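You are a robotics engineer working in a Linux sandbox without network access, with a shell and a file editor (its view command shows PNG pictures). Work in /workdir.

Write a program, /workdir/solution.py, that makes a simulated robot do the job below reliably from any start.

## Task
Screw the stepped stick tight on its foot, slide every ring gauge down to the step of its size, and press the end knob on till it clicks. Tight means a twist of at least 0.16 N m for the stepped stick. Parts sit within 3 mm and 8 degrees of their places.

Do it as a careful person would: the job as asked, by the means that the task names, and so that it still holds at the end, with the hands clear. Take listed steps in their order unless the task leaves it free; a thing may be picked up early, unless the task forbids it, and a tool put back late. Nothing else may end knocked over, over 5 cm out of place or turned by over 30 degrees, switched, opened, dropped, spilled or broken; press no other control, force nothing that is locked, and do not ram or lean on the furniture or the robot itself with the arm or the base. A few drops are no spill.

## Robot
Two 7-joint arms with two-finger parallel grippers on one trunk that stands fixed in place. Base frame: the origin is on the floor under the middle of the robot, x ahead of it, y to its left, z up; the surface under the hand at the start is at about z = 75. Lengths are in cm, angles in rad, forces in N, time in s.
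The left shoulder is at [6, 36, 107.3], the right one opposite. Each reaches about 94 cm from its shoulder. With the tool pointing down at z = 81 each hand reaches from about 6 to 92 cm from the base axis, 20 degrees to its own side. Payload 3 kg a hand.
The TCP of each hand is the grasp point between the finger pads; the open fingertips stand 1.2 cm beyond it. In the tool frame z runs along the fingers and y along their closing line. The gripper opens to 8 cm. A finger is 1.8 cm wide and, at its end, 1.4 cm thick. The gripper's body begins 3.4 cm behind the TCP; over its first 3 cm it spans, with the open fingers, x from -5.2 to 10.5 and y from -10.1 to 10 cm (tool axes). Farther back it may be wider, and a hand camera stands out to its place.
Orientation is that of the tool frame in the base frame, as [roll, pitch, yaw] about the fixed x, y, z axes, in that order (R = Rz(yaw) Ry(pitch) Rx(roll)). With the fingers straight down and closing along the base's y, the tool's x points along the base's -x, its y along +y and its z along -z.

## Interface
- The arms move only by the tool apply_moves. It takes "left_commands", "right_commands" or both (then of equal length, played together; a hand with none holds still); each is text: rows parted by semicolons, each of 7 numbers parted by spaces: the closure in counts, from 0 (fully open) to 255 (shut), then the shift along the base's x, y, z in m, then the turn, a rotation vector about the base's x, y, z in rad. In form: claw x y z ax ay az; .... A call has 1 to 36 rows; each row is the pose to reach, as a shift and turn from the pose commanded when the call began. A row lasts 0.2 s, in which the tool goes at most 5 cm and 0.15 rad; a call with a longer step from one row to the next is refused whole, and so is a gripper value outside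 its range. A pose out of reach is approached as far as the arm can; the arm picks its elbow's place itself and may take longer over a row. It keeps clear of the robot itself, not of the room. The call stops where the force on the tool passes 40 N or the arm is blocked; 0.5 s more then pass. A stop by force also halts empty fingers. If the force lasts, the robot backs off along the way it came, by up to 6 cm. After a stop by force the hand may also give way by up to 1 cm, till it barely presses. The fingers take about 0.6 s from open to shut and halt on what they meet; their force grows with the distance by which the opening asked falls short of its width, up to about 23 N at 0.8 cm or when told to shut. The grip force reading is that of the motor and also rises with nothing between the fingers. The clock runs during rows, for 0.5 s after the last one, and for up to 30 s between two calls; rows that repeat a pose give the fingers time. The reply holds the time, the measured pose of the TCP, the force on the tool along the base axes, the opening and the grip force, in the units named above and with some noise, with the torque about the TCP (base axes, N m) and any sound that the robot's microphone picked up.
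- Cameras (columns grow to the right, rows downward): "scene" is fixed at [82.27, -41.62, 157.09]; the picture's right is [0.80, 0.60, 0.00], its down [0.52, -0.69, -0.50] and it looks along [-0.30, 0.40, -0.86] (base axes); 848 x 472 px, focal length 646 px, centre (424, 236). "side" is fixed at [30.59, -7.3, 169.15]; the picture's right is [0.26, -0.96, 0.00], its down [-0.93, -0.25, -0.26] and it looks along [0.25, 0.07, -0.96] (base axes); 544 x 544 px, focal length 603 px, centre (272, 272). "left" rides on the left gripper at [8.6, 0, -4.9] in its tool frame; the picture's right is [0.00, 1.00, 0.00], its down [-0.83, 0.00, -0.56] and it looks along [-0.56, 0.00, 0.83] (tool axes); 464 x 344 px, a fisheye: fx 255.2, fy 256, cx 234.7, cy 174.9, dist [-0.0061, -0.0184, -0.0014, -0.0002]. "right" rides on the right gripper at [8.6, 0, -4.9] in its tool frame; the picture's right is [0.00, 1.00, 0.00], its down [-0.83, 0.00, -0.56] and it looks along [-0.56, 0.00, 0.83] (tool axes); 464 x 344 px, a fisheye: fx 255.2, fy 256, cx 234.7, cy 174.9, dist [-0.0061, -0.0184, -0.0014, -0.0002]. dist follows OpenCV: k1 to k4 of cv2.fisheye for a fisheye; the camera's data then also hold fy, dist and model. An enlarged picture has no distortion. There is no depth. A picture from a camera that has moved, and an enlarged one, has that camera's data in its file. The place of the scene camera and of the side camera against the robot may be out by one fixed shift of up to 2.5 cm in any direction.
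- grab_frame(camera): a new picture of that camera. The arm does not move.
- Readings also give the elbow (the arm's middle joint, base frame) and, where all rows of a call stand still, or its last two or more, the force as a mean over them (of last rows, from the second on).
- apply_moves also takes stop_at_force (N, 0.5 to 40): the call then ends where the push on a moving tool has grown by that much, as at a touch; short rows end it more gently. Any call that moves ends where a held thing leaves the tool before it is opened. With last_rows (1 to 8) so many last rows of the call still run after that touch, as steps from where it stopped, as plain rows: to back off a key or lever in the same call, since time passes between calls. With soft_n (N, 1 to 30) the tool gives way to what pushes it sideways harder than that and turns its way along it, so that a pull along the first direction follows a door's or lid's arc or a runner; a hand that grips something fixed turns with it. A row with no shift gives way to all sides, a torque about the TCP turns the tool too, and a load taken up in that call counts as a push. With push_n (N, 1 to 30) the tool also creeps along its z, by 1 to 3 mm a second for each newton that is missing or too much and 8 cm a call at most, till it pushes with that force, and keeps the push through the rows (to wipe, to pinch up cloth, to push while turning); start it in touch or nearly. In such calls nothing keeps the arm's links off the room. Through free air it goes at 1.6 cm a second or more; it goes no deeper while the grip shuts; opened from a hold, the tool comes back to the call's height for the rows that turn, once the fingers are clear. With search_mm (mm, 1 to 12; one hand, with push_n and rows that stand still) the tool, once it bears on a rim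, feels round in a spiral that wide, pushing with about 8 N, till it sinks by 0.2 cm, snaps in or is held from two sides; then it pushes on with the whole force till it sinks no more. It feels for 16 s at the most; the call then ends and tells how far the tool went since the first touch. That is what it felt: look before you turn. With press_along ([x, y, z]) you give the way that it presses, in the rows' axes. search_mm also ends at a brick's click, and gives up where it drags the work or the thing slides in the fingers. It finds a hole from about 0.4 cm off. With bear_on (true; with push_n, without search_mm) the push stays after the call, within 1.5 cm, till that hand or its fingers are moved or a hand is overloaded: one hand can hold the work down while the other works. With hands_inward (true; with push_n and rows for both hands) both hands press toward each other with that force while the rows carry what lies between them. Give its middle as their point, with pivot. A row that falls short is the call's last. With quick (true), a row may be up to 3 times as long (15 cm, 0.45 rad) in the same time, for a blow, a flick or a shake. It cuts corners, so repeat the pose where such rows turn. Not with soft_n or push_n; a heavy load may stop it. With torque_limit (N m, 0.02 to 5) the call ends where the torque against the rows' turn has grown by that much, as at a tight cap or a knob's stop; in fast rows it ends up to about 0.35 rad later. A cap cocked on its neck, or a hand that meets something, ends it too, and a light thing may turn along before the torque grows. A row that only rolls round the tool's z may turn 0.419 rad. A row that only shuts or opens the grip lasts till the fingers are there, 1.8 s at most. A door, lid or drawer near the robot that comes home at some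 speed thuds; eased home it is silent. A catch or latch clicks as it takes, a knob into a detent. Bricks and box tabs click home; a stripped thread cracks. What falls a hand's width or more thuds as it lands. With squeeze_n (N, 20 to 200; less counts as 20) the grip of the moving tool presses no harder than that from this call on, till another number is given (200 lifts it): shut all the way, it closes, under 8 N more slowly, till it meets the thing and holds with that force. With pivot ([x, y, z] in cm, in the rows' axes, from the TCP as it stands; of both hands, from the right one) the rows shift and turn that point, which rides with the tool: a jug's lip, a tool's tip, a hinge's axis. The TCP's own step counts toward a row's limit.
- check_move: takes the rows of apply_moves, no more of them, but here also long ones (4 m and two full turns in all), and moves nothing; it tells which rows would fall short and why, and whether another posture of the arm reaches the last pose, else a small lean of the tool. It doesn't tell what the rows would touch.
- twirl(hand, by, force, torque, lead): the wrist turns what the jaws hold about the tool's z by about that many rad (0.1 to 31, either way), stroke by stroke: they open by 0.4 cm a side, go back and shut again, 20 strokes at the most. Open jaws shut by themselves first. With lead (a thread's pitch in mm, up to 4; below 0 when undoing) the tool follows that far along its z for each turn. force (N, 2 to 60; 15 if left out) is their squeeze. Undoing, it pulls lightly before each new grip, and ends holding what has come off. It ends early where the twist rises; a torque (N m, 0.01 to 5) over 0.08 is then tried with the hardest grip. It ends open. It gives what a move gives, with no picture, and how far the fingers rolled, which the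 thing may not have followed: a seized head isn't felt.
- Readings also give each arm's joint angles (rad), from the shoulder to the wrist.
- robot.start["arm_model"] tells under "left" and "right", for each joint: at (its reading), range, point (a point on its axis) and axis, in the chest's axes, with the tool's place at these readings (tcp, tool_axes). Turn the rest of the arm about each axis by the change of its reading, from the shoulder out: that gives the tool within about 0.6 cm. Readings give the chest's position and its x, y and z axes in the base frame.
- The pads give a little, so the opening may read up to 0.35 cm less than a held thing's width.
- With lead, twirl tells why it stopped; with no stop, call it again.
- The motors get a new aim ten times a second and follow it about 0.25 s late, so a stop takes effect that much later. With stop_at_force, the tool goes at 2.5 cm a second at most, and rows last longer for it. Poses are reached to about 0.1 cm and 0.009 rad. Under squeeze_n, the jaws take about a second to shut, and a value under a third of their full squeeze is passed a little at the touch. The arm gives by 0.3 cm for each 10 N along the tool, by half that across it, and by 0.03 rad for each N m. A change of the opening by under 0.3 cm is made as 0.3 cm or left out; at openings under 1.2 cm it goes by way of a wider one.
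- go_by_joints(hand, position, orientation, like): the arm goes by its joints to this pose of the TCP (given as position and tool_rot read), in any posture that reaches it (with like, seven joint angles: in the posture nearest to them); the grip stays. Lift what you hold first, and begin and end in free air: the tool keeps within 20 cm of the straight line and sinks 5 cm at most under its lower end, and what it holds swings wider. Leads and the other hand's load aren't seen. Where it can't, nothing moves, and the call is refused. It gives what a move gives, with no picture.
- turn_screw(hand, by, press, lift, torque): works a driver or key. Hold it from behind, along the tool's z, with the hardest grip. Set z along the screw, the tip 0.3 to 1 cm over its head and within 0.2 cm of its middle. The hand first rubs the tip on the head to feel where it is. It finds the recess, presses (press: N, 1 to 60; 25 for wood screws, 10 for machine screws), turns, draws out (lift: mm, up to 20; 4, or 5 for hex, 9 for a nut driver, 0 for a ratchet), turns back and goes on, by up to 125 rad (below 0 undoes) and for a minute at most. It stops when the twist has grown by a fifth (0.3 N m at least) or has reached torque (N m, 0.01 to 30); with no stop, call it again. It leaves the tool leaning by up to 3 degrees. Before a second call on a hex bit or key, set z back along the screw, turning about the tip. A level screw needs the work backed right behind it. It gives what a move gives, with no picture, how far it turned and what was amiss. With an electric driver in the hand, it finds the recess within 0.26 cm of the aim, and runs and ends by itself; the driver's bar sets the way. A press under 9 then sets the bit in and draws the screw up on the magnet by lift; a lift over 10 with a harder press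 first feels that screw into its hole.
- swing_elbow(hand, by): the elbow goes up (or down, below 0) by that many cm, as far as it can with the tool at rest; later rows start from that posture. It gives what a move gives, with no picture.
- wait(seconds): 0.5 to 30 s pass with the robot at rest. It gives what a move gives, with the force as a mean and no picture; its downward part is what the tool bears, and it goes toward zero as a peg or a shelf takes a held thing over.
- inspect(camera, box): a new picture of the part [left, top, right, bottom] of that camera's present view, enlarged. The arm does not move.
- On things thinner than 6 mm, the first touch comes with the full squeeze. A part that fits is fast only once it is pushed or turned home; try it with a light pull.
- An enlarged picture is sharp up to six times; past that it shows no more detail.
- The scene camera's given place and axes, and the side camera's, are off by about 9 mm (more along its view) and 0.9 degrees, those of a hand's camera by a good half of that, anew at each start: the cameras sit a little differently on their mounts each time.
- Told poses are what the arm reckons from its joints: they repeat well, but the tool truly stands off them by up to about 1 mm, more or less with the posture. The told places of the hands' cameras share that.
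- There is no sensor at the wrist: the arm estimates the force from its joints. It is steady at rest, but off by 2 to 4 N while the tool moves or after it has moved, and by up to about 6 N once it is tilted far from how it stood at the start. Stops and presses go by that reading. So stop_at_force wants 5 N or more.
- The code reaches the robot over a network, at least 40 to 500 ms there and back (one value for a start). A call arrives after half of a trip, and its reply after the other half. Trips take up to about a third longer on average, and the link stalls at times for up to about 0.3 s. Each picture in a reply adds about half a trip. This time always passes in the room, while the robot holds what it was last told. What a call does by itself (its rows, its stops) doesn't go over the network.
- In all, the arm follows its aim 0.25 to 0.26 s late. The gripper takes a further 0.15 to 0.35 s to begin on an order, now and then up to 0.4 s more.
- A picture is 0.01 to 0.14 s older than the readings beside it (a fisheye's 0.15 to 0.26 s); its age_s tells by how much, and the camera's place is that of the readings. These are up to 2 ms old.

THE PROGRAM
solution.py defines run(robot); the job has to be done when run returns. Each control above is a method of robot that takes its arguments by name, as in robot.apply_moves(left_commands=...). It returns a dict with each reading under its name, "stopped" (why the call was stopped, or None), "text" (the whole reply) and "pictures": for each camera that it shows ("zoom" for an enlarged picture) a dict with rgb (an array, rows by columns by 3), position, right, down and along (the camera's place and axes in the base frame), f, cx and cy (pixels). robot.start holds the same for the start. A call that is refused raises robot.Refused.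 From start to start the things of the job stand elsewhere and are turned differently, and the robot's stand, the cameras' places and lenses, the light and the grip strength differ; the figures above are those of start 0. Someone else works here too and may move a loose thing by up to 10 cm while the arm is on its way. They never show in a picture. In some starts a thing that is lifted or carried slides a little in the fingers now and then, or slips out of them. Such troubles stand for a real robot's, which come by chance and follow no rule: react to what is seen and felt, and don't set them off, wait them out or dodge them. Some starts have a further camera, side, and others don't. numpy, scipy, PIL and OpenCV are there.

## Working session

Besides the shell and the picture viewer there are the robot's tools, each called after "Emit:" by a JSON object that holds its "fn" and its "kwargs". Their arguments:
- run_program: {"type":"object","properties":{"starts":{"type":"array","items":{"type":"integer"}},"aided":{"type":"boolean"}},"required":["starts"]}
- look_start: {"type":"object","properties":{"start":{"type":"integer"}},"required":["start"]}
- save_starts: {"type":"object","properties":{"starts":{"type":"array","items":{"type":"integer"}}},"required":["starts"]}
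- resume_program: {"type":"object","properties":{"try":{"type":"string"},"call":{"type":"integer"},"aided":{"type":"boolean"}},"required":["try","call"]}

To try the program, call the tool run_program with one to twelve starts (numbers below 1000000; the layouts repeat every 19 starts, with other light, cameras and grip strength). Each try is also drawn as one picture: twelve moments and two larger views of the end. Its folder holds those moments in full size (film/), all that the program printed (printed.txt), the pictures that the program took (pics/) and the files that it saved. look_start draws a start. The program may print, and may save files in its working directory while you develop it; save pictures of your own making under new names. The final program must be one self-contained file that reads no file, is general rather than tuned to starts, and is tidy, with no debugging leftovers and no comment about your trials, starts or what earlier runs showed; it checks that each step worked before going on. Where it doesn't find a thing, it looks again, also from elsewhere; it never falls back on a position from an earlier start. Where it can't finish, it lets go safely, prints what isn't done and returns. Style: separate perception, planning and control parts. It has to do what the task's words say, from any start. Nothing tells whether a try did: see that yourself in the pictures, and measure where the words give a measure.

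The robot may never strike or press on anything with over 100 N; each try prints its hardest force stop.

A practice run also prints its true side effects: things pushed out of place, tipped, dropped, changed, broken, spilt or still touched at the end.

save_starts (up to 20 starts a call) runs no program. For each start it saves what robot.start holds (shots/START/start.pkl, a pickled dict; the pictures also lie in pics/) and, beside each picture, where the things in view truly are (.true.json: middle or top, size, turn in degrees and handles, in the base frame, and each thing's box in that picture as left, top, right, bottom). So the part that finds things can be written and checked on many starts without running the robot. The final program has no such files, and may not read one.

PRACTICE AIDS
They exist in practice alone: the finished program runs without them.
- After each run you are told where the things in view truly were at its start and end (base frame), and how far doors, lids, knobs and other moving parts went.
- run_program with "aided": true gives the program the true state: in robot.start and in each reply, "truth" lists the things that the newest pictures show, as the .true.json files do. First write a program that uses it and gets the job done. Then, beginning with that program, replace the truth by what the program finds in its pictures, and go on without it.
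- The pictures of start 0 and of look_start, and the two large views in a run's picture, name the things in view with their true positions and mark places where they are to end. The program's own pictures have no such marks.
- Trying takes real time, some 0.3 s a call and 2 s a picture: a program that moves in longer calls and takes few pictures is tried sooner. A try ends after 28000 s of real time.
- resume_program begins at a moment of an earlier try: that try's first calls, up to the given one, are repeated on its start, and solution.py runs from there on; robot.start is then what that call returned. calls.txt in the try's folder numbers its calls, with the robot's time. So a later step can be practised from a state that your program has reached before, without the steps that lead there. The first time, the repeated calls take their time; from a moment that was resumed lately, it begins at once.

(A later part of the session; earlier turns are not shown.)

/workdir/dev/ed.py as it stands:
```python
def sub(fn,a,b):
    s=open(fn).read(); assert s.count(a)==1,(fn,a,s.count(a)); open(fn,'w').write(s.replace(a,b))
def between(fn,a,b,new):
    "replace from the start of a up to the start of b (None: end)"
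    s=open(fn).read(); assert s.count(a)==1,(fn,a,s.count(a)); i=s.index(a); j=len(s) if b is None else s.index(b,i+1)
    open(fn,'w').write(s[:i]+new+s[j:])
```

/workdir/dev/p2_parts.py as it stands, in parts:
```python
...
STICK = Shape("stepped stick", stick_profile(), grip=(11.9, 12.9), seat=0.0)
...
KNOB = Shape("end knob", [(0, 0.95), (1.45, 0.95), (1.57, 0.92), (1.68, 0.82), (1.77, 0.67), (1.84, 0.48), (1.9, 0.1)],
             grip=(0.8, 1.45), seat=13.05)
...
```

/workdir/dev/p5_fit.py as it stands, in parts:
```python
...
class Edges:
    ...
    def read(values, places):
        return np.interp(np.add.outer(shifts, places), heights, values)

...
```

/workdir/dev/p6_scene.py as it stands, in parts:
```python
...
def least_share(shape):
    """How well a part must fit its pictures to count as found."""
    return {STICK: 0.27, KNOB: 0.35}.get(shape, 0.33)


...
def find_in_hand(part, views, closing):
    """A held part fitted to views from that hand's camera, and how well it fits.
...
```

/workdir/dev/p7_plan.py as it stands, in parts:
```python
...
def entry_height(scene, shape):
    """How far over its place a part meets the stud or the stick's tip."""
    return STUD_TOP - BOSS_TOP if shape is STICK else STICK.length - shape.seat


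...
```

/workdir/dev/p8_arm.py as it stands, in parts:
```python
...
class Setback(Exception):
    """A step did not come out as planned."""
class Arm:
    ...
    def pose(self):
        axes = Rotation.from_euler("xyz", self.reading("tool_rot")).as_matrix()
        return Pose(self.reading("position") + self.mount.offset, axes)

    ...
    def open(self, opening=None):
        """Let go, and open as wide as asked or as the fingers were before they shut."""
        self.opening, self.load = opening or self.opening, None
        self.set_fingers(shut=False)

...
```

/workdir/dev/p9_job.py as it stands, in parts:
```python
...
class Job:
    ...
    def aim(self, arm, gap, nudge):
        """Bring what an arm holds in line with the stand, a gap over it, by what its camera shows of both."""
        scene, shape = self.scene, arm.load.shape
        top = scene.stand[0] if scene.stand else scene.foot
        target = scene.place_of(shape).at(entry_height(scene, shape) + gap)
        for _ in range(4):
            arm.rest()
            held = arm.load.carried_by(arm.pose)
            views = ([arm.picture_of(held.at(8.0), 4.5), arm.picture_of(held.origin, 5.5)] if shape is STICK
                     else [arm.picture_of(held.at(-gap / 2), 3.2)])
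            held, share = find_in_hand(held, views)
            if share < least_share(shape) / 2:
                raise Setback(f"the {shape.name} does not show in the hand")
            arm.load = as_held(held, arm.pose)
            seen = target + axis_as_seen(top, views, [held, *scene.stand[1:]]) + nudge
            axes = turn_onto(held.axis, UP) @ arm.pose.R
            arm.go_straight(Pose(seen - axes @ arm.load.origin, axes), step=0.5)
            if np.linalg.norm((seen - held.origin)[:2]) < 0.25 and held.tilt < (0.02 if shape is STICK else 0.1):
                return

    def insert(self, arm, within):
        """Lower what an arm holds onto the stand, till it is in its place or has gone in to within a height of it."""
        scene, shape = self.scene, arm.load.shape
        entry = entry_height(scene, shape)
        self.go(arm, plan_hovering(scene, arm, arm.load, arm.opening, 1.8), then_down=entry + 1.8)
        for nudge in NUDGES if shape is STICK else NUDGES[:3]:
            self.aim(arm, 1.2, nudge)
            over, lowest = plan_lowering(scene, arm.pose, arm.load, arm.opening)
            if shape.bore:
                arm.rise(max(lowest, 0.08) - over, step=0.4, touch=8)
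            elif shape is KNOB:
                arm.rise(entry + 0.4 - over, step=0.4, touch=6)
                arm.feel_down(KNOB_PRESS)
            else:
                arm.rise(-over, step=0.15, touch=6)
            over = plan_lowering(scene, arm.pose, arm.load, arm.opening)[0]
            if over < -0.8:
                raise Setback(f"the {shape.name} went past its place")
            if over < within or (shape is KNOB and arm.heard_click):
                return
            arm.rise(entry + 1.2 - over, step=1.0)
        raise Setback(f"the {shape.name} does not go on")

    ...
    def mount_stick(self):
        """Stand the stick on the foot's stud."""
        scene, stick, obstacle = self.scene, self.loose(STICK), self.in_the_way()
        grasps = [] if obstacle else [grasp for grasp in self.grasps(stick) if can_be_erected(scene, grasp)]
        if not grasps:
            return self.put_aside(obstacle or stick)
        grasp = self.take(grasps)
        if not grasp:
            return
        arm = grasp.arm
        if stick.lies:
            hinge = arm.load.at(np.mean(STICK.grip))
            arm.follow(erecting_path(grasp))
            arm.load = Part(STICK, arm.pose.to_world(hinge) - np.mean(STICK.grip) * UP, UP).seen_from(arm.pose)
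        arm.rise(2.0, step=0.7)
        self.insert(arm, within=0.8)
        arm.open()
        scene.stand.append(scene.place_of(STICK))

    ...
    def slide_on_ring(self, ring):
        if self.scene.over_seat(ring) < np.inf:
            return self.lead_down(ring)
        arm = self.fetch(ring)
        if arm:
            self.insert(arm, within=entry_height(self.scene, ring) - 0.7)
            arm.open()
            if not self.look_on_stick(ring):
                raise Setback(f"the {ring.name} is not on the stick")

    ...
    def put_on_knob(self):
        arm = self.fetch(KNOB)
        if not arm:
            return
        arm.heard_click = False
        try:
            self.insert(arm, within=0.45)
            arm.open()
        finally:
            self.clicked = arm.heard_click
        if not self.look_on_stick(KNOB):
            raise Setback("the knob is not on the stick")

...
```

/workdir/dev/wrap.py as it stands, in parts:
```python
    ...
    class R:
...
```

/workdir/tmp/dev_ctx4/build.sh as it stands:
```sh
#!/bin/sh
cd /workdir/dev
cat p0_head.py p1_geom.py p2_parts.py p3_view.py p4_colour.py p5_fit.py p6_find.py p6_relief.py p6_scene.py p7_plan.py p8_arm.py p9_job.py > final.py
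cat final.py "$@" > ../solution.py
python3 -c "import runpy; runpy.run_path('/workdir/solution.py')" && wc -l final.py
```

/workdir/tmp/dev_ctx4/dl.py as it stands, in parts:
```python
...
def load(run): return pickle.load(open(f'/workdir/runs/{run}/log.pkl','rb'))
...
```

```bash
cd /workdir/dev; python3 - <<'E'
from ed import *
sub('p9_job.py','''            held, share = find_in_hand(held, views)
            if share < least_share(shape) / 2:''','''            held, share = find_in_hand(held, views, arm.pose.R[:, 1])
            if share < (0.42 if shape is STICK else 0.25):''')
sub('p9_job.py','''    def insert(self, arm, within):
        """Lower what an arm holds onto the stand, till it is in its place or has gone in to within a height of it."""''','''    def insert(self, arm, least, most):
        """Lower what an arm holds onto the stand, till it comes to rest between two heights over its place."""''')
sub('p9_job.py','''            if over < -0.8:
                raise Setback(f"the {shape.name} went past its place")
            if over < within or (shape is KNOB and arm.heard_click):''','''            if least < over < most or (shape is KNOB and arm.heard_click):''')
sub('p9_job.py','self.insert(arm, within=0.8)','self.insert(arm, 0.25, 0.8)')
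sub('p9_job.py','self.insert(arm, within=entry_height(self.scene, ring) - 0.7)','self.insert(arm, -0.8, entry_height(self.scene, ring) - 0.7)')
sub('p9_job.py','self.insert(arm, within=0.45)','self.insert(arm, -0.8, 0.45)')
E
./build.sh wrap.py
```

```text
2223 final.py
```

Emit:
{"fn": "run_program", "kwargs": {"starts": [49,53,37,38], "aided": true}}

```text
start 49: the program ran to its end; ended at 1444 s after 795 calls; force stops 4, the hardest at 40 N; side effects: none; picture: runs/030_start49/film.png
truly, at the start (base frame, cm): blue ring gauge middle [56.6, 11.9, 75.4], turned 97.0 degrees; orange ring gauge middle [70.7, -0.9, 75.4], turned -119.0 degrees; green ring gauge middle [50.8, -11.6, 75.4], turned -39.0 degrees; purple ring gauge middle [49.5, 7.6, 75.4], turned -100.0 degrees; yellow ring gauge middle [57.1, 5.5, 75.4], turned -103.0 degrees; red ring gauge middle [72.4, -6.1, 75.9], turned -158.0 degrees; teal ring gauge middle [57.3, -25.2, 75.4], turned 38.0 degrees; stepped stick middle [43.9, 25.7, 76.7], turned 170.0 degrees; end knob middle [63.9, 25.2, 75.9], turned -95.0 degrees; gauge board middle [63.5, -10.5, 75.8], turned -90.0 degrees; stick board middle [55.4, 24.0, 76.0], turned -91.0 degrees; crucible carriage middle [55.0, 43.0, 75.9], turned -93.0 degrees; crucible middle [64.6, 43.3, 76.8], turned -80.0 degrees
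truly, at the end (base frame, cm): blue ring gauge middle [65.5, 6.5, 78.9], turned 85.0 degrees; orange ring gauge middle [65.5, 6.5, 80.4], turned -120.0 degrees; green ring gauge middle [65.5, 6.5, 82.0], turned -2.0 degrees; purple ring gauge middle [65.5, 6.5, 83.6], turned -118.0 degrees; yellow ring gauge middle [65.5, 6.5, 85.2], turned -123.0 degrees; red ring gauge middle [65.5, 6.5, 86.8], turned -167.0 degrees; teal ring gauge middle [65.5, 6.5, 88.4], turned -1.0 degrees; stepped stick middle [65.5, 6.5, 83.6], turned -11.0 degrees; end knob middle [65.5, 6.5, 90.6], turned 140.0 degrees; crucible carriage middle [55.0, 43.0, 75.9], turned -93.0 degrees
01 0.05] tilt 0/0
 1274 #711    take left h20 t38 c1.6 w2.05 z76.59
 1280 #716    find_in_hand p295 yellow 0.70 moved[-0.12 -0.04 -0.14] tilt 1.2 err[-0.11  0.01 -0.07] tilt 1/0
 1280 #716    axis_as_seen p295 [-0.02  0.01  0.  ]
 1286 #718      down 5.48 of 6.80 TOUCH F [-2.8  2.1 -1.6] over 1.40
 1295 #723    find_on_stick p296 yellow 0.78 over -0.04 err[-0.03  0.03  0.01] tilt 2/1
 1295 #723 slide_on_ring red ring gauge
 1313 #731    find_again p297 red ri 0.84 moved[-0.07 -0.1   0.01] tilt 36.2 err[-0.02  0.05  0.04] tilt 36/37
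 1319 #734    take right h2 t48 c2.3 w1.82 z76.48
 1325 #739    find_in_hand p298 red ri 0.88 moved[-0.06 -0.07  0.03] tilt 1.0 err[-0.    0.01 -0.05] tilt 1/1
 1325 #739    axis_as_seen p298 [-0.02 -0.03  0.  ]
 1330 #741      down 3.83 of 5.20 TOUCH F [1.2 0.3 1.2] over 1.45
 1340 #746    find_on_stick p299 red ri 0.84 over 0.02 err[0.03 0.04 0.07] tilt 1/1
 1340 #746 slide_on_ring teal ring gauge
 1352 #751    find_again p300 teal r 0.82 moved[-0.03 -0.08  0.  ] tilt 0.0 err[ 0.07 -0.04  0.05] tilt 0/0
 1357 #754    take right h60 t38 c1.5 w1.63 z76.49
 1374 #761    find_in_hand p301 teal r 0.86 moved[ 0.05 -0.03  0.03] tilt 1.4 err[0.05 0.01 0.04] tilt 1/0
 1374 #761    axis_as_seen p301 [ 0.02 -0.03  0.  ]
 1378 #763      down 3.78 of 3.74  F [3.  0.2 1.2] over 0.04
 1388 #768    find_on_stick p302 teal r 0.94 over 0.00 err[0.03 0.04 0.05] tilt 1/1
 1388 #768 put_on_knob 
 1393 #770 take_posture right [ 1.44 -0.14 -1.06] -> [ 0.31 -0.06  0.05] at [ 55. -15. 104.]
 1406 #776    find_again p303 end kn 0.80 moved[-0.06 -0.04  0.  ] tilt 98.5 err[-0.04  0.1   0.12] tilt 98/98
 1412 #779    take left h175 t-61 c3.4 w1.79 z76.79
 1422 #784    find_in_hand p304 end kn 0.71 moved[-0.19  0.02  0.11] tilt 1.8 err[-0.17 -0.08  0.12] tilt 2/1
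 1422 #784    axis_as_seen p304 [0. 0. 0.]
 1425 #786      down 0.66 of 0.72  F [-0.4  0.8  0.6] over 1.31
 1429 #787     apply_moves stopped in row 2 (left hand): it sank and bears again, or is held from two sides; the commanded pose is now the measured one ['heard: snap']
 1429 #787    feel_down ['the left tool went since the first touch: [-0.2, -0.13, -0.86]', 'stopped in row 2 (left hand): it sank and bears again, or is held from two sides; the commanded pose is now the measured one']
 1438 #792    find_on_stick p305 end kn 0.52 over 0.03 err[-0.01  0.03  0.03] tilt 0/0
Done: the stick is tight, and the rings and the knob are on.
 1444 #795 END pics 306 cpu 184 elbow ymax 45 ymin -40 zmin 114

start 53: the program ran to its end; ended at 743 s after 345 calls; force stops 0; side effects: none; picture: runs/030_start53/film.png
truly, at the start (base frame, cm): blue ring gauge middle [59.7, -1.8, 75.4], turned 92.0 degrees; orange ring gauge middle [64.7, -33.4, 76.3], turned -157.0 degrees; green ring gauge middle [57.3, -43.1, 75.4], turned 114.0 degrees; purple ring gauge middle [44.7, -22.7, 75.4], turned 125.0 degrees; yellow ring gauge middle [61.2, -16.2, 76.0], turned -110.0 degrees; red ring gauge middle [46.2, -3.8, 75.4], turned -151.0 degrees; teal ring gauge middle [75.8, -19.0, 75.4], turned 10.0 degrees; stepped stick middle [78.2, -3.9, 76.2], turned 147.0 degrees; end knob middle [72.4, -22.8, 75.9], turned 105.0 degrees; stick board middle [63.5, 8.5, 76.0], turned -90.0 degrees; crucible carriage middle [55.0, 28.0, 75.9], turned -93.0 degrees; crucible middle [64.6, 28.3, 76.8], turned -80.0 degrees; gauge board middle [59.7, -24.9, 75.8], turned -92.0 degrees; flask cradle middle [55.0, 36.5, 76.3], turned -86.0 degrees; plaster flask middle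 [64.5, 37.0, 78.3], turned -90.0 degrees; flask chock middle [64.5, 37.0, 76.2], turned -90.0 degrees
truly, at the end (base frame, cm): blue ring gauge middle [65.5, -8.5, 78.9], turned 92.0 degrees; orange ring gauge middle [65.5, -8.5, 80.4], turned -56.0 degrees; green ring gauge middle [65.5, -8.5, 82.0], turned 134.0 degrees; purple ring gauge middle [65.5, -8.5, 83.6], turned 5.0 degrees; yellow ring gauge middle [65.5, -8.5, 85.2], turned 156.0 degrees; red ring gauge middle [65.5, -8.5, 86.8], turned -138.0 degrees; teal ring gauge middle [65.5, -8.5, 88.4], turned 16.0 degrees; stepped stick middle [65.5, -8.5, 83.6], turned 151.0 degrees; end knob middle [65.5, -8.5, 90.6], turned 116.0 degrees; flask cradle middle [55.0, 36.5, 76.3], turned -86.0 degrees
 z77.06
  611 #274    find_in_hand p71 yellow 0.88 moved[ 0.22 -0.14 -0.17] tilt 1.0 err[-0.1  -0.05 -0.13] tilt 1/2
  611 #274    axis_as_seen p71 [-0.04 -0.01  0.  ]
  614 #277    find_in_hand p72 yellow 0.92 moved[ 0.02 -0.01 -0.03] tilt 0.4 err[-0.04 -0.08 -0.21] tilt 0/1
  614 #277    axis_as_seen p72 [-0.04 -0.02  0.  ]
  620 #279      down 6.82 of 6.81  F [-0.4 -1.7  0.7] over 0.07
  629 #284    find_on_stick p73 yellow 0.83 over -0.02 err[-0.06 -0.1   0.03] tilt 2/1
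  629 #284 slide_on_ring red ring gauge
  638 #288    find_again p74 red ri 0.90 moved[0.06 0.09 0.  ] tilt 0.0 err[-0.09 -0.1   0.05] tilt 0/0
  643 #291    take right h-10 t38 c1.7 w1.86 z76.52
  649 #296    find_in_hand p75 red ri 0.80 moved[-0.12 -0.07 -0.05] tilt 1.0 err[-0.17 -0.03 -0.15] tilt 1/0
  649 #296    axis_as_seen p75 [-0.05 -0.01  0.  ]
  654 #298      down 5.20 of 5.20  F [-0.6 -1.3  1.7] over 0.08
  664 #303    find_on_stick p76 red ri 0.84 over -0.00 err[-0.06 -0.1   0.05] tilt 1/1
  664 #303 slide_on_ring teal ring gauge
  672 #307    find_again p77 teal r 0.82 moved[-0.09  0.08  0.  ] tilt 0.0 err[-0.14 -0.11  0.05] tilt 0/0
  677 #310    take right h-10 t38 c1.5 w1.65 z76.54
  683 #315    find_in_hand p78 teal r 0.72 moved[-0.07 -0.09 -0.07] tilt 0.4 err[-0.18 -0.1  -0.05] tilt 0/0
  683 #315    axis_as_seen p78 [-0.01 -0.    0.  ]
  688 #317      down 3.75 of 3.67  F [-1.   0.1  1.8] over 0.00
  697 #322    find_on_stick p79 teal r 0.95 over 0.03 err[-0.04 -0.1   0.08] tilt 2/1
  697 #322 put_on_knob 
  706 #326    find_again p80 end kn 0.83 moved[-0.06  0.19  0.  ] tilt 0.0 err[-0.13 -0.05  0.05] tilt 0/0
  712 #329    take right h10 t0 c0.0 w1.81 z76.47
  718 #334    find_in_hand p81 end kn 0.81 moved[-0.04 -0.14  0.04] tilt 0.3 err[-0.14 -0.07  0.08] tilt 0/1
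  718 #334    axis_as_seen p81 [-0.03 -0.    0.  ]
  721 #336      down 0.82 of 0.84  F [-1.  -0.5  1.1] over 1.27
  727 #337     apply_moves stopped in row 2 (right hand): it sank and bears again, or is held from two sides; the commanded pose is now the measured one ['heard: snap']
  727 #337    feel_down ['the right tool went since the first touch: [-0.04, -0.01, -0.1]', 'stopped in row 2 (right hand): it sank and bears again, or is held from two sides; the commanded pose is now the measured one']
  736 #342    find_on_stick p82 end kn 0.73 over 0.04 err[-0.06 -0.1   0.04] tilt 0/0
Done: the stick is tight, and the rings and the knob are on.
  742 #345 END pics 83 cpu 48 elbow ymax 43 ymin -47 zmin 108

start 37: the program ran to its end; ended at 1386 s after 587 calls; force stops 0; side effects: none; picture: runs/030_start37/film.png
truly, at the start (base frame, cm): blue ring gauge middle [52.9, -27.1, 75.4], turned 31.0 degrees; orange ring gauge middle [79.5, 1.6, 75.4], turned 4.0 degrees; green ring gauge middle [65.3, -16.9, 76.4], turned 29.0 degrees; purple ring gauge middle [59.1, -5.3, 75.4], turned -164.0 degrees; yellow ring gauge middle [75.4, -31.8, 76.4], turned -156.0 degrees; red ring gauge middle [64.6, -0.4, 75.4], turned 105.0 degrees; teal ring gauge middle [72.8, -40.8, 75.4], turned -94.0 degrees; stepped stick middle [74.0, -7.7, 77.2], turned -38.0 degrees; end knob middle [67.6, -5.6, 76.9], turned 27.0 degrees; stick board middle [68.5, 8.5, 76.0], turned -90.0 degrees; crucible carriage middle [60.0, 28.0, 75.9], turned -93.0 degrees; crucible middle [69.6, 28.3, 76.8], turned -80.0 degrees; flask cradle middle [60.0, 36.5, 76.3], turned -86.0 degrees; plaster flask middle [69.5, 37.0, 78.3], turned -90.0 degrees; flask chock middle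 [69.5, 37.0, 76.2], turned -90.0 degrees
truly, at the end (base frame, cm): blue ring gauge middle [70.5, -8.5, 78.9], turned -45.0 degrees; orange ring gauge middle [70.5, -8.5, 80.4], turned 2.0 degrees; green ring gauge middle [70.5, -8.5, 82.0], turned 49.0 degrees; purple ring gauge middle [70.5, -8.5, 83.6], turned -154.0 degrees; yellow ring gauge middle [70.5, -8.5, 85.2], turned 175.0 degrees; red ring gauge middle [70.5, -8.5, 86.8], turned 153.0 degrees; teal ring gauge middle [70.5, -8.5, 88.4], turned -124.0 degrees; stepped stick middle [70.5, -8.5, 83.6], turned -115.0 degrees; end knob middle [70.5, -8.5, 90.6], turned 28.0 degrees
ing gauge
 1168 #498    find_again p190 yellow 0.89 moved[ 0.   -0.04  0.  ] tilt 0.0 err[-0.01  0.04  0.05] tilt 0/0
 1175 #501    take right h40 t38 c1.4 w2.01 z77.53
 1183 #506    find_in_hand p191 yellow 0.68 moved[-0.06  0.   -0.04] tilt 0.6 err[-0.12  0.04 -0.12] tilt 1/0
 1183 #506    axis_as_seen p191 [-0.01  0.02  0.  ]
 1190 #508      down 6.87 of 6.85  F [-0.1  1.1  2.7] over 0.06
 1202 #513    find_on_stick p192 yellow 0.64 over 0.03 err[-0.04  0.02  0.08] tilt 3/1
 1202 #513 slide_on_ring red ring gauge
 1219 #520    find_again p193 red ri 0.90 moved[-0.01 -0.08  0.  ] tilt 0.0 err[-0.02  0.07  0.05] tilt 0/0
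 1226 #523    take left h-70 t38 c2.0 w1.84 z76.51
 1243 #529    find_in_hand p194 red ri 0.76 moved[-0.07  0.   -0.  ] tilt 0.6 err[-0.12  0.02  0.01] tilt 1/0
 1243 #529    axis_as_seen p194 [0.01 0.01 0.  ]
 1249 #531      down 5.19 of 5.19  F [-1.2  1.2  0.5] over 0.08
 1260 #536    find_on_stick p195 red ri 0.91 over -0.00 err[-0.08  0.02  0.04] tilt 1/1
 1260 #536 slide_on_ring teal ring gauge
 1279 #543    find_again p196 teal r 0.82 moved[ 0. -0.  0.] tilt 0.0 err[-0.06  0.04  0.05] tilt 0/0
 1286 #546    take right h40 t38 c1.4 w1.63 z76.45
 1304 #553    find_in_hand p197 teal r 0.64 moved[-0.1   0.07 -0.08] tilt 0.7 err[-0.11  0.02 -0.06] tilt 1/0
 1304 #553    axis_as_seen p197 [0.   0.01 0.  ]
 1310 #555      down 3.65 of 3.64  F [-1.3  2.3  2. ] over 0.07
 1321 #560    find_on_stick p198 teal r 0.54 over 0.05 err[-0.04  0.02  0.1 ] tilt 4/1
 1321 #560 put_on_knob 
 1342 #568    find_again p199 end kn 0.84 moved[ 0.01 -0.11  0.  ] tilt 0.0 err[-0.03 -0.02  0.05] tilt 0/0
 1350 #571    take left h-20 t0 c0.4 w1.81 z76.36
 1358 #576    find_in_hand p200 end kn 0.77 moved[-0.1   0.05 -0.03] tilt 0.3 err[-0.17  0.1  -0.03] tilt 0/0
 1358 #576    axis_as_seen p200 [0.03 0.03 0.  ]
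 1362 #578      down 0.73 of 0.75  F [-0.5  0.8 -0.7] over 1.27
 1366 #579     apply_moves stopped in row 2 (left hand): it sank and bears again, or is held from two sides; the commanded pose is now the measured one ['heard: snap']
 1366 #579    feel_down ['the left tool went since the first touch: [-0.15, 0.11, -0.85]', 'stopped in row 2 (left hand): it sank and bears again, or is held from two sides; the commanded pose is now the measured one']
 1377 #584    find_on_stick p201 end kn 0.66 over 0.01 err[-0.06  0.02  0.01] tilt 0/0
Done: the stick is tight, and the rings and the knob are on.
 1385 #587 END pics 202 cpu 146 elbow ymax 43 ymin -54 zmin 107

start 38: the program ran to its end; ended at 1071 s after 516 calls; force stops 1, the hardest at 40 N; side effects: none; picture: runs/030_start38/film.png
truly, at the start (base frame, cm): blue ring gauge middle [50.5, -13.8, 75.4], turned -95.0 degrees; orange ring gauge middle [49.8, 3.5, 75.4], turned -21.0 degrees; green ring gauge middle [73.9, -21.5, 75.4], turned -85.0 degrees; purple ring gauge middle [59.6, 3.8, 75.4], turned -52.0 degrees; yellow ring gauge middle [74.7, -12.7, 75.4], turned 111.0 degrees; red ring gauge middle [67.7, 1.1, 76.0], turned -16.0 degrees; teal ring gauge middle [57.2, -5.3, 75.4], turned 13.0 degrees; stepped stick middle [67.3, 21.9, 76.6], turned 115.0 degrees; end knob middle [72.0, 8.5, 75.9], turned 79.0 degrees; stick board middle [60.7, 15.8, 76.0], turned -90.0 degrees; crucible carriage middle [55.0, 33.0, 75.9], turned -93.0 degrees; crucible middle [64.6, 33.3, 76.8], turned -80.0 degrees; gauge board middle [63.5, -20.5, 75.8], turned -90.0 degrees; plaster flask middle [64.5, 42.0, 78.3], turned -90.0 degrees; flask cradle middle [55.0, 41.5, 76.3], turned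 -86.0 degrees; flask chock middle [64.5, 42.0, 76.2], turned -90.0 degrees
truly, at the end (base frame, cm): blue ring gauge middle [65.5, -3.5, 78.9], turned -171.0 degrees; orange ring gauge middle [65.5, -3.5, 80.4], turned -42.0 degrees; green ring gauge middle [65.5, -3.5, 82.0], turned -53.0 degrees; purple ring gauge middle [65.5, -3.5, 83.6], turned -11.0 degrees; yellow ring gauge middle [65.5, -3.5, 85.2], turned 141.0 degrees; red ring gauge middle [65.5, -3.5, 86.8], turned -26.0 degrees; teal ring gauge middle [65.5, -3.5, 88.4], turned 45.0 degrees; stepped stick middle [65.5, -3.5, 83.6], turned 25.0 degrees; end knob middle [65.5, -3.5, 90.6], turned -172.0 degrees; flask cradle middle [55.0, 41.5, 76.3], turned -86.0 degrees; crucible carriage middle [55.0, 33.0, 75.9], turned -93.0 degrees
8 #407    axis_as_seen p140 [-0.03 -0.04  0.  ]
  864 #409      down 6.84 of 6.81  F [0.2 2.  2.6] over 0.05
  874 #414    find_on_stick p141 yellow 0.87 over 0.08 err[0.03 0.03 0.13] tilt 2/1
  874 #414 slide_on_ring red ring gauge
  883 #418    find_again p142 red ri 0.90 moved[-0.   -0.12  0.  ] tilt 0.0 err[-0.01 -0.    0.05] tilt 0/0
  888 #421    take right h-10 t38 c1.8 w1.87 z76.57
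  895 #426    find_in_hand p143 red ri 0.78 moved[-0.03  0.02 -0.09] tilt 0.3 err[-0.07 -0.02 -0.08] tilt 0/0
  895 #426    axis_as_seen p143 [-0.02 -0.04  0.  ]
  900 #428      down 5.16 of 5.17  F [0.7 1.5 2.2] over 0.09
  910 #433    find_on_stick p144 red ri 0.85 over 0.04 err[0.02 0.03 0.09] tilt 1/1
  910 #433 slide_on_ring teal ring gauge
  919 #437    find_again p145 teal r 0.78 moved[-0.09 -0.02  0.  ] tilt 0.0 err[0.05 0.   0.05] tilt 0/0
  924 #440    take right h-20 t38 c1.6 w1.68 z76.57
  931 #445    find_in_hand p146 teal r 0.77 moved[-0.08  0.05 -0.08] tilt 0.3 err[-0.04  0.01 -0.06] tilt 0/0
  931 #445    axis_as_seen p146 [-0.01 -0.01  0.  ]
  935 #447      down 2.30 of 3.57 TOUCH F [ 1.6  0.8 -0.1] over 1.35
  945 #452    find_on_stick p147 teal r 0.85 over 0.06 err[0.03 0.03 0.11] tilt 2/1
  945 #452 put_on_knob 
Setback: the end knob is not to be seen.
  945 #452 recover 
  949 #455 survey 
  954 #459    find_on_stick p148 end kn 0.06 over -0.54 err[ -6.46 -11.98  14.16] tilt 0/0
  994 #490    read_scene p166 foot [65.54 -3.48 75.  ] end  [72.1  8.6 76. ] 0 MISSING []
  994 #490 put_on_knob 
 1023 #495    find_again p167 end kn 0.82 moved[-0.04 -0.04  0.  ] tilt 0.0 err[0.09 0.02 0.05] tilt 0/0
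 1029 #498    take left h-140 t0 c0.4 w1.82 z76.35
 1042 #504    find_in_hand p168 end kn 0.84 moved[ 0.    0.08 -0.05] tilt 0.4 err[-0.09  0.06 -0.02] tilt 0/1
 1042 #504    axis_as_seen p168 [-0.05  0.    0.  ]
 1045 #506      down 0.74 of 0.76  F [-0.7  0.4  0.6] over 1.27
 1052 #507     apply_moves stopped in row 2 (left hand): it sank and bears again, or is held from two sides; the commanded pose is now the measured one ['heard: snap']
 1052 #507    feel_down ['the left tool went since the first touch: [-0.13, 0.06, -0.18]', 'stopped in row 2 (left hand): it sank and bears again, or is held from two sides; the commanded pose is now the measured one']
 1064 #513    find_on_stick p169 end kn 0.76 over 0.04 err[0.04 0.   0.04] tilt 0/0
Done: the stick is tight, and the rings and the knob are on.
 1071 #516 END pics 170 cpu 110 elbow ymax 44 ymin -48 zmin 117
```

```bash
cd /workdir/runs; cat > ../dev/ev.sh <<'E'
#!/bin/sh
# show setbacks with context
for r in "$@"; do echo "== $r"; grep -n -B${B:-3} -E 'Setback|heard: thud|force on|Traceback|Not done' /workdir/runs/$r/printed.txt | cut -c1-${W:-190}; grep -h 'MISSING \[.[a-z]' /workdir/runs/$r/printed.txt | sed 's/foot.*MISSING/MISSING/'; tail -1 /workdir/runs/$r/printed.txt; done
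E
chmod +x ../dev/ev.sh; ../dev/ev.sh 030_start49 030_start37 030_start38
```

```text
== 030_start49
11-  181 #123    find_again p49 orange 0.89 moved[ 0.01 -0.03  0.  ] tilt 0.0 err[-0.01  0.08  0.05] tilt 0/0
12-  181 #123 mount_stick 
13-  196 #129    find_again p50 steppe 0.53 moved[-0.03 -0.21 -0.11] tilt 101.0 err[-0.08 -0.   -0.12] tilt 101/101
14:Setback: the hand met something on its way to the stepped stick.
--
18-  256 #186    read_scene p86 foot [65.51  6.54 75.  ] step [43.9 25.8 76.7] 101; blue [56.6 12.1 75.4] 0; oran [52.1  1.1 75.4] 0; gree [ 51.  -11.4  75.4] 0; purp [49.6  7.8 75.4] 0; yel
19-  256 #186 mount_stick 
20-  295 #193    find_again p87 steppe 0.52 moved[-0.06 -0.17 -0.11] tilt 101.0 err[-0.07 -0.   -0.12] tilt 101/101
21:Setback: the hand met something on its way to the stepped stick.
--
40-  551 #290 tighten_collar 
41-  588 #308    has_turned p133 (np.True_, 0.43)
42-  600 #315    has_turned p134 (np.True_, 0.75)
43:  604 #317     apply_moves stopped in row 6 (right hand): the force on the tool passed its limit at 40 N (the readings are from after the stop); the commanded pose is now the measured one
44:Setback: the right arm was stopped: stopped in row 6 (right hand): the force on the tool passed its limit at 40 N (the readings are from after the stop); the commanded pose is now the mea
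--
49-  659 #370 screw_stick 
50-  685 #374    stick_on_foot p169 0.057001928701637894
51-  685 #374 tighten_collar 
52:  714 #387     apply_moves stopped in row 7 (right hand): the force on the tool passed its limit at 40 N (the readings are from after the stop); the commanded pose is now the measured one
53:Setback: the right arm was stopped: stopped in row 7 (right hand): the force on the tool passed its limit at 40 N (the readings are from after the stop); the commanded pose is now the mea
--
59-  771 #441 screw_stick 
60-  797 #446    stick_on_foot p205 0.03860037441802433
61-  797 #446 tighten_collar 
62:  827 #459     apply_moves stopped in row 6 (right hand): the force on the tool passed its limit at 40 N (the readings are from after the stop); the commanded pose is now the measured one
63:Setback: the right arm was stopped: stopped in row 6 (right hand): the force on the tool passed its limit at 40 N (the readings are from after the stop); the commanded pose is now the mea
--
68-  879 #513 screw_stick 
69-  908 #517    stick_on_foot p242 0.07177125066500878
70-  908 #517 tighten_collar 
71:  939 #530     apply_moves stopped in row 5 (right hand): the force on the tool passed its limit at 40 N (the readings are from after the stop); the commanded pose is now the measured one
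72:Setback: the right arm was stopped: stopped in row 5 (right hand): the force on the tool passed its limit at 40 N (the readings are from after the stop); the commanded pose is now the mea
 1444 #795 END pics 306 cpu 184 elbow ymax 45 ymin -40 zmin 114
== 030_start37
11-  244 #123    find_again p50 steppe 0.44 moved[ 0.03 -0.01  0.03] tilt 85.0 err[-0.08  0.06  0.17] tilt 85/85
12-  252 #126    take right h-140 t85 c0.6 w1.08 z78.15
13-  269 #133    find_in_hand p52 steppe 0.15 moved[4.33 1.3  0.75] tilt 22.8 err[ 6.27  2.3  -2.73] tilt 23/62
14:Setback: the stepped stick does not show in the hand.
--
22-  414 #203    find_again p91 steppe 0.63 moved[-0.13  0.14 -0.04] tilt 96.0 err[-0.23  0.05 -0.19] tilt 96/96
23-  422 #206    take right h21 t96 c0.0 w1.09 z76.29
24-  436 #213    find_in_hand p93 steppe 0.15 moved[ 2.09  0.72 -0.08] tilt 9.3 err[ 5.81  2.15 -4.05] tilt 9/69
25:Setback: the stepped stick does not show in the hand.
--
50-  815 #346    has_turned p144 (np.False_, 0.86)
51-  815 #346 slide_on_ring blue ring gauge
52-  837 #354    find_again p145 blue r 0.00 moved[0. 0. 0.] tilt 0.0 err[-2.93 -7.52  0.05] tilt 0/0
53:Setback: the blue ring gauge is not where it was.
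 1385 #587 END pics 202 cpu 146 elbow ymax 43 ymin -54 zmin 107
== 030_start38
26-  419 #178    has_turned p61 (np.False_, 0.93)
27-  419 #178 slide_on_ring blue ring gauge
28-  439 #185    find_again p62 blue r 0.71 moved[-0.   -0.14  0.  ] tilt 0.0 err[ 0.   -0.03  0.05] tilt 0/0
29:  443 #187     apply_moves stopped in row 8 (right hand): the force on the tool passed its limit at 40 N (the readings are from after the stop); the commanded pose is now the measured one
30:Setback: the right arm was stopped: stopped in row 8 (right hand): the force on the tool passed its limit at 40 N (the readings are from after the stop); the commanded pose is now the mea
--
56-  674 #310    find_on_stick p104 green  0.84 over 0.04 err[0.04 0.02 0.09] tilt 2/1
57-  674 #310 slide_on_ring purple ring gauge
58-  692 #318    find_again p105 purple 0.00 moved[0. 0. 0.] tilt 0.0 err[-6.79 -2.17  0.05] tilt 0/0
59:Setback: the purple ring gauge is not where it was.
--
90-  935 #447      down 2.30 of 3.57 TOUCH F [ 1.6  0.8 -0.1] over 1.35
91-  945 #452    find_on_stick p147 teal r 0.85 over 0.06 err[0.03 0.03 0.11] tilt 2/1
92-  945 #452 put_on_knob 
93:Setback: the end knob is not to be seen.
  750 #367    read_scene p135 MISSING ['end knob']
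 1071 #516 END pics 170 cpu 110 elbow ymax 44 ymin -48 zmin 117
```

```bash
cd /workdir/dev; cat > calls.py <<'E'
exec(open('dl.py').read())
D=load(sys.argv[1])
for i in range(int(sys.argv[2])-1,int(sys.argv[3])):
    n,k,r=D['calls'][i]
    h='left' if 'left_commands' in k or k.get('hand')=='left' or k.get('camera')=='left' else 'right'
    if n in('inspect','check_move'): print(i+1,n); continue
    rows=k.get(h+'_commands','').split(';')
    print(i+1,n,h,len(rows),rows[-1],{a:b for a,b in k.items() if 'commands' not in a and n=='apply_moves'},*[np.array(r[h+'_'+x]) for x in ('position','tool_rot','force','wrist_torque','width')],(r.get('stopped') or '')[:40])
E
python3 calls.py 030_start49 128 134; echo; python3 calls.py 030_start49 298 318; echo; python3 calls.py 030_start38 183 190; sed -n 1,40p ../runs/030_start49/printed.txt | cut -c1-200
```

```text
128 apply_moves left 3 181 0.00000 0.00000 0.00000 0.00000 0.00000 0.00000 {} [39.09 23.72 88.29] [-3.14  0.24  0.43] [-0.7  0.2  0.2] [-0.01 -0.14 -0.01] 2.37 
129 inspect
130 apply_moves left 8 181 -0.00097 -0.00124 -0.09856 0.00022 0.00048 -0.00424 {} [38.93 23.54 78.42] [-3.14  0.25  0.42] [0.1 1.4 0.1] [-0.04 -0.06  0.02] 2.37 
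131 apply_moves left 8 181 0.00063 0.00056 -0.01986 0.00015 -0.00174 0.00500 {'stop_at_force': 6} [39.05 23.51 76.87] [3.14 0.24 0.42] [-2.7  0.7  0.3] [-0.06 -0.33  0.  ] 2.37 stopped in row 8 (left hand): the force 
132 wait right 1  {} [ 41.91 -36.06 117.97] [ 3.14 -0.01  3.14] [ 0.6  1.1 -1.1] [-0.1   0.02  0.04] 3.49 
133 apply_moves left 3 181 0.00000 0.00000 0.00000 0.00000 0.00000 0.00000 {} [39.05 23.52 76.89] [3.14 0.24 0.42] [-2.6  0.9  0.3] [-0.06 -0.34  0.01] 2.37 
134 apply_moves left 12 181 0.00000 0.00000 0.20110 0.00000 -0.00000 0.00000 {} [39.05 23.51 96.99] [3.14 0.24 0.42] [-1.3  0.9 -0.8] [-0.13 -0.23 -0.06] 2.37 

298 apply_moves right 31 96 -0.00031 -0.00025 -0.14886 0.00426 -0.00250 0.00047 {'stop_at_force': 8} [65.1   6.48 78.69] [-2.97 -0.69 -0.11] [ 1.9 -0.3  1.3] [-0.06  0.21  0.15] 4.99 
299 apply_moves right 2 96 0.00079 -0.00065 -0.00046 0.00426 -0.00250 0.00047 {} [65.18  6.32 78.59] [-2.95 -0.69 -0.12] [ 2.3  1.2 -0.2] [-0.1   0.14  0.05] 4.99 
300 wait right 1  {} [65.18  6.32 78.6 ] [-2.95 -0.69 -0.12] [ 2.4  1.1 -0.3] [-0.1   0.13  0.07] 4.99 
301 inspect
302 apply_moves right 3 255 0.00000 0.00000 0.00000 0.00000 0.00000 0.00000 {} [65.18  6.4  78.65] [-2.96 -0.69 -0.12] [0.4 3.4 0.4] [-0.26  0.19  0.02] 3.46 
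303 apply_moves right 11 255 0.00019 0.00238 -0.00006 0.00288 0.00187 -0.87074 {} [65.35  6.44 78.7 ] [-2.96 -0.69 -0.97] [ 3.  -0.7  2.9] [-0.27  0.15  0.53] 3.42 
304 apply_moves right 3 96 0.00000 0.00000 0.00000 0.00000 0.00000 0.00000 {} [65.25  6.64 78.61] [-2.95 -0.69 -1.  ] [1.7 1.3 0.4] [-0.19  0.17 -0.01] 5.02 
305 apply_moves right 12 96 -0.00071 -0.00225 0.00034 -0.00876 0.00424 0.87201 {} [65.21  6.34 78.6 ] [-2.96 -0.69 -0.12] [ 0.9 -0.9 -0.5] [ 0.17 -0.05  0.14] 5.02 
306 apply_moves right 2 96 -0.00031 0.00075 0.00044 0.00154 0.00083 0.00193 {} [65.21  6.43 78.72] [-2.96 -0.69 -0.11] [ 1.7 -0.3 -1. ] [0.05 0.07 0.16] 5.02 
307 wait right 1  {} [65.2   6.43 78.71] [-2.96 -0.69 -0.11] [ 1.9 -0.3 -1.1] [0.04 0.07 0.18] 5.02 
308 inspect
309 apply_moves right 3 255 0.00000 0.00000 0.00000 0.00000 0.00000 0.00000 {} [65.22  6.41 78.72] [-2.97 -0.69 -0.1 ] [ 2.1  0.  -0.6] [-0.2  -0.02  0.4 ] 3.42 
310 apply_moves right 11 255 -0.00021 0.00228 -0.00076 0.00627 -0.00018 -0.88155 {} [65.22  6.59 78.75] [-2.97 -0.7  -0.97] [2.3 2.2 4.4] [-0.59  0.31  0.52] 3.46 
311 apply_moves right 3 96 0.00000 0.00000 0.00000 0.00000 0.00000 0.00000 {} [65.25  6.58 78.75] [-2.97 -0.7  -0.98] [0.4 2.7 0.8] [-0.21  0.17 -0.02] 5.06 
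312 apply_moves right 12 96 -0.00071 -0.00165 -0.00106 0.00922 0.00165 0.86540 {} [65.06  6.46 78.5 ] [-2.95 -0.68 -0.14] [ 2.7 -1.  -1.7] [ 0.05 -0.02  0.15] 5.06 
313 apply_moves right 2 96 0.00119 -0.00045 0.00144 -0.01021 -0.01180 0.01271 {} [65.2   6.45 78.61] [-2.96 -0.69 -0.12] [ 2.6 -0.4 -0.3] [0.1  0.15 0.14] 5.06 
314 wait right 1  {} [65.19  6.45 78.61] [-2.96 -0.69 -0.12] [ 2.6 -0.3  0. ] [0.1  0.16 0.14] 5.06 
315 inspect
316 apply_moves right 3 255 0.00000 0.00000 0.00000 0.00000 0.00000 0.00000 {} [65.22  6.41 78.61] [-2.96 -0.7  -0.11] [2.5 0.7 0.1] [-0.31  0.01  0.38] 3.42 
317 apply_moves right 11 255 -0.00021 0.00228 0.00034 0.00692 0.00547 -0.88045 {} [65.23  6.52 78.69] [-2.98 -0.69 -0.47] [ 3.3 -0.6  1.2] [-0.2   0.31 -0.08] 3.42 stopped in row 6 (right hand): the force
318 wait right 1  {} [65.23  6.52 78.69] [-2.98 -0.69 -0.47] [3.9 0.4 1.2] [-0.17  0.28 -0.14] 3.42 

183 apply_moves right 33 0 0.08512 0.22266 -0.37453 -0.86123 0.22606 2.48803 {} [ 50.46 -13.72  80.52] [-3.14 -0.67 -0.53] [0.6 0.2 0.6] [-0.14  0.23 -0.07] 8.0 
184 apply_moves right 3 123 0.00000 0.00000 0.00000 0.00000 0.00000 0.00000 {} [ 50.46 -13.72  80.53] [-3.14 -0.67 -0.53] [0.6 0.2 0.6] [-0.13  0.22 -0.09] 4.1 
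185 inspect
186 apply_moves right 3 123 0.00028 -0.00133 -0.02053 0.00299 0.00610 0.00103 {} [ 50.53 -13.82  78.5 ] [ 3.14 -0.66 -0.52] [1.4 0.8 1.9] [-0.15  0.25 -0.06] 4.1 
187 apply_moves right 8 123 -0.00042 -0.00033 -0.02023 0.00097 -0.00082 0.00138 {'stop_at_force': 6} [ 50.54 -13.82  76.56] [ 3.14 -0.66 -0.52] [0.3 0.5 1.4] [-0.15  0.16 -0.15] 4.1 stopped in row 8 (right hand): the force
188 wait right 1  {} [ 50.53 -13.81  76.57] [ 3.14 -0.66 -0.52] [0.2 0.5 1.5] [-0.13  0.16 -0.17] 4.1 
189 apply_moves right 3 123 0.00000 0.00000 0.00000 0.00000 0.00000 0.00000 {} [ 50.53 -13.81  76.57] [ 3.14 -0.66 -0.52] [0.2 0.5 1.5] [-0.13  0.17 -0.18] 4.1 
190 apply_moves right 12 123 0.00000 0.00000 0.20430 -0.00000 -0.00000 -0.00000 {} [ 50.53 -13.78  97.01] [ 3.14 -0.66 -0.52] [ 0.4  0.7 -2.1] [-0.38 -0.06 -0.25] 4.1 
    0 #0 survey 
   35 #30 take_posture right [ 0.4  -0.49 -0.17] -> [ 0.24 -0.49 -0.04] at [ 50. -28. 117.]
   87 #79 take_posture right [ 0.83  0.03 -0.35] -> [0.25 0.03 0.23] at [ 53. -12. 101.]
  128 #106    calibrate [(array([-0.21, -0.12, -0.65,  0.  , -0.01, -0.01]), array([-0.08, -0.03,  0.  ])), (array([-0.27, -0.48,  0.53, -0.01, -0.  ,  0.01]), array([0.08, 0.03, 0.  ]))]
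  128 #106    read_scene p47 foot [65.51  6.54 75.  ] step [43.9 25.8 76.7] 101; blue [56.6 12.1 75.4] 0; oran [70.8 -0.8 75.4] 0; gree [ 50.9 -11.5  75.4] 0; purp [49.5  7.8 75.4] 0; yell [57.1  5.6 
  128 #106 mount_stick 
  128 #106 put_aside orange ring gauge
  166 #113    find_again p48 orange 0.85 moved[-0.04 -0.09  0.  ] tilt 0.0 err[0.02 0.06 0.05] tilt 0/0
  171 #116    take right h-80 t12 c4.3 w2.59 z76.41
  178 #120      down 2.01 of 2.00  F [0.7 1.5 1.3] over -4.97
  181 #123    find_again p49 orange 0.89 moved[ 0.01 -0.03  0.  ] tilt 0.0 err[-0.01  0.08  0.05] tilt 0/0
  181 #123 mount_stick 
  196 #129    find_again p50 steppe 0.53 moved[-0.03 -0.21 -0.11] tilt 101.0 err[-0.08 -0.   -0.12] tilt 101/101
Setback: the hand met something on its way to the stepped stick.
  201 #131 recover 
  207 #134 survey 
  214 #138    stick_on_foot p51 None
  256 #186    read_scene p86 foot [65.51  6.54 75.  ] step [43.9 25.8 76.7] 101; blue [56.6 12.1 75.4] 0; oran [52.1  1.1 75.4] 0; gree [ 51.  -11.4  75.4] 0; purp [49.6  7.8 75.4] 0; yell [57.1  5.6 
  256 #186 mount_stick 
  295 #193    find_again p87 steppe 0.52 moved[-0.06 -0.17 -0.11] tilt 101.0 err[-0.07 -0.   -0.12] tilt 101/101
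Setback: the hand met something on its way to the stepped stick.
  299 #195 recover 
  305 #198 survey 
  314 #202    stick_on_foot p88 None
  356 #251    read_scene p124 foot [65.51  6.54 75.  ] step [43.7 26.1 76.2] 96; blue [56.6 12.  75.4] 0; oran [52.1  1.  75.4] 0; gree [ 50.9 -11.5  75.4] 0; purp [49.5  7.7 75.4] 0; yell [57.1  5.6 
  356 #251 mount_stick 
  392 #258    find_again p125 steppe 0.58 moved[ 0.32 -0.88 -0.03] tilt 96.0 err[-0.12  0.   -0.54] tilt 96/101
  398 #261    take left h29 t-96 c5.5 w1.09 z76.35
  410 #268    find_in_hand p127 steppe 0.56 moved[ 3.56 -1.25  0.47] tilt 17.4 err[-0.09  0.07  0.09] tilt 17/17
  410 #268    axis_as_seen p127 [-0.03  0.02  0.  ]
  414 #272    find_in_hand p129 steppe 0.72 moved[-0.16  0.08 -0.  ] tilt 0.7 err[-0.05  0.1   0.04] tilt 1/1
  414 #272    axis_as_seen p129 [-0.05  0.07  0.  ]
  419 #274      down 1.69 of 2.27 TOUCH F [-0.2  0.4 -2.7] over 0.58
  421 #275 screw_stick 
  429 #279    stick_on_foot p130 0.5520536059376013
  436 #283      down 3.48 of 3.50  F [-0.9  1.6 -0.9] 
  499 #284     twirl None ['fingers rolled: 17.802', 'strokes: 7']
  544 #285     twirl it turns too hard, or the strokes slip, at about 0.20 N m ['fingers rolled: 7.051', 'strokes: 5', 'stopped: it turns too hard, or the strokes slip, at about 0.20 N m']
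  551 #290    stick_on_foot p131 0.005284022065922045
  551 #290 tighten_collar 
```

```bash
cd /workdir/dev; grep -h -o "passed its limit at [0-9]* N" ../runs/*/printed.txt | sort | uniq -c; grep -l "passed its limit" ../runs/*/printed.txt; cat > s3.py <<'E'
exec(open('dl.py').read())
for run in sys.argv[1:]:
    D=load(run); last=None
    for i,(n,k,r) in enumerate(D['calls']):
        if 't' not in r: continue
        if 'passed its limit' in (r.get('stopped') or ''):
            h='left' if 'left_commands' in k else 'right'
            print(run,i+1,h,r['t']-last['t'],np.array(last[h+'_joint angles']),'->',np.array(r[h+'_joint angles']),r[h+'_elbow'])
            txt=r['text']
        last=r
print(txt)
E
python3 s3.py 030_start49 030_start38; sed -n 29,36p ../runs/030_start38/printed.txt | cut -c1-330
```

```text
     12 passed its limit at 40 N
../runs/014_start0/printed.txt
../runs/030_start38/printed.txt
../runs/030_start49/printed.txt
030_start49 317 right 1.7999999999999545 [ 0.68  0.86 -0.12  1.62 -1.56  0.21 -0.98] -> [ 0.7   0.86 -0.05  1.61 -1.24  0.53 -0.98] [28.61, -17.31, 121.61]
030_start49 387 right 1.900000000000091 [ 0.83  0.89 -0.31  1.64 -1.4   0.1  -1.03] -> [ 0.84  0.88 -0.21  1.61 -1.07  0.49 -1.  ] [26.8, -15.09, 121.31]
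030_start49 459 right 1.8999999999999773 [ 0.69  0.86 -0.13  1.63 -1.49  0.21 -1.04] -> [ 0.73  0.87 -0.07  1.6  -1.21  0.55 -0.97] [28.29, -16.8, 121.5]
030_start49 530 right 1.6000000000000227 [ 0.69  0.86 -0.14  1.63 -1.51  0.2  -1.01] -> [ 0.72  0.86 -0.08  1.62 -1.27  0.47 -0.98] [28.47, -17.2, 121.71]
030_start38 187 right 2.400000000000034 [ 0.19  0.46  0.35  2.35 -1.66  0.7  -0.61] -> [ 0.2   0.52  0.34  2.33 -1.7   0.71 -0.56] [27.39, -28.81, 130.91]
t: 442.6
left_position: [42.04, 35.99, 117.97]
left_tool_rot: [3.136, 0.003, -3.136]
left_force: [0.2, 0.7, 1.0]
left_wrist_torque: [0.03, -0.13, 0.17]
left_width: 5.04
left_grasp_force: 0.0
left_joint angles: [0.056, -0.635, -0.042, 2.393, -0.03, 1.381, 0.035]
left_elbow: [-6.1, 37.0, 137.58]
right_position: [50.54, -13.82, 76.56]
right_tool_rot: [3.14, -0.663, -0.524]
right_force: [0.3, 0.5, 1.4]
right_wrist_torque: [-0.15, 0.16, -0.15]
right_width: 4.1
right_grasp_force: 0.0
right_joint angles: [0.202, 0.518, 0.339, 2.328, -1.703, 0.712, -0.565]
right_elbow: [27.39, -28.81, 130.91]
right joints allow a turn about the tool's z of: [2.618, -2.967]
chest position: [-0.0, 0.0, 107.29]
chest axes: [[1.0, 0.0, -0.0001], [0.0, 1.0, 0.0], [0.0001, 0.0, 1.0]]
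stops so far: 1, the hardest at 40 N
stopped in row 8 (right hand): the force on the tool passed its limit at 40 N (the readings are from after the stop); the commanded pose is now the measured one
  443 #187     apply_moves stopped in row 8 (right hand): the force on the tool passed its limit at 40 N (the readings are from after the stop); the commanded pose is now the measured one []
Setback: the right arm was stopped: stopped in row 8 (right hand): the force on the tool passed its limit at 40 N (the readings are from after the stop); the commanded pose is now the measured one.
  443 #187 recover 
  448 #190 survey 
  456 #194    find_on_stick p63 blue r 0.00 over -0.50 err[15.04 10.32  2.95] tilt 0/0
  501 #239    read_scene p95 foot [65.54 -3.48 75.  ] blue [ 50.5 -13.7  75.4] 0; oran [49.8  3.7 75.4] 0; gree [ 74.  -21.5  75.4] 0; purp [59.6  3.9 75.4] 0; yell [ 74.8 -12.6  75.4] 0; red  [52.1 -2.7 75.4] 0; teal [57.3 -5.3 75.4] 0; end  [72.1  8.6 76. ] 0 MISSING []
  501 #239 slide_on_ring blue ring gauge
  534 #246    find_again p96 blue r 0.78 moved[-0.02 -0.15  0.  ] tilt 0.0 err[ 0.01 -0.06  0.05] tilt 0/0
```

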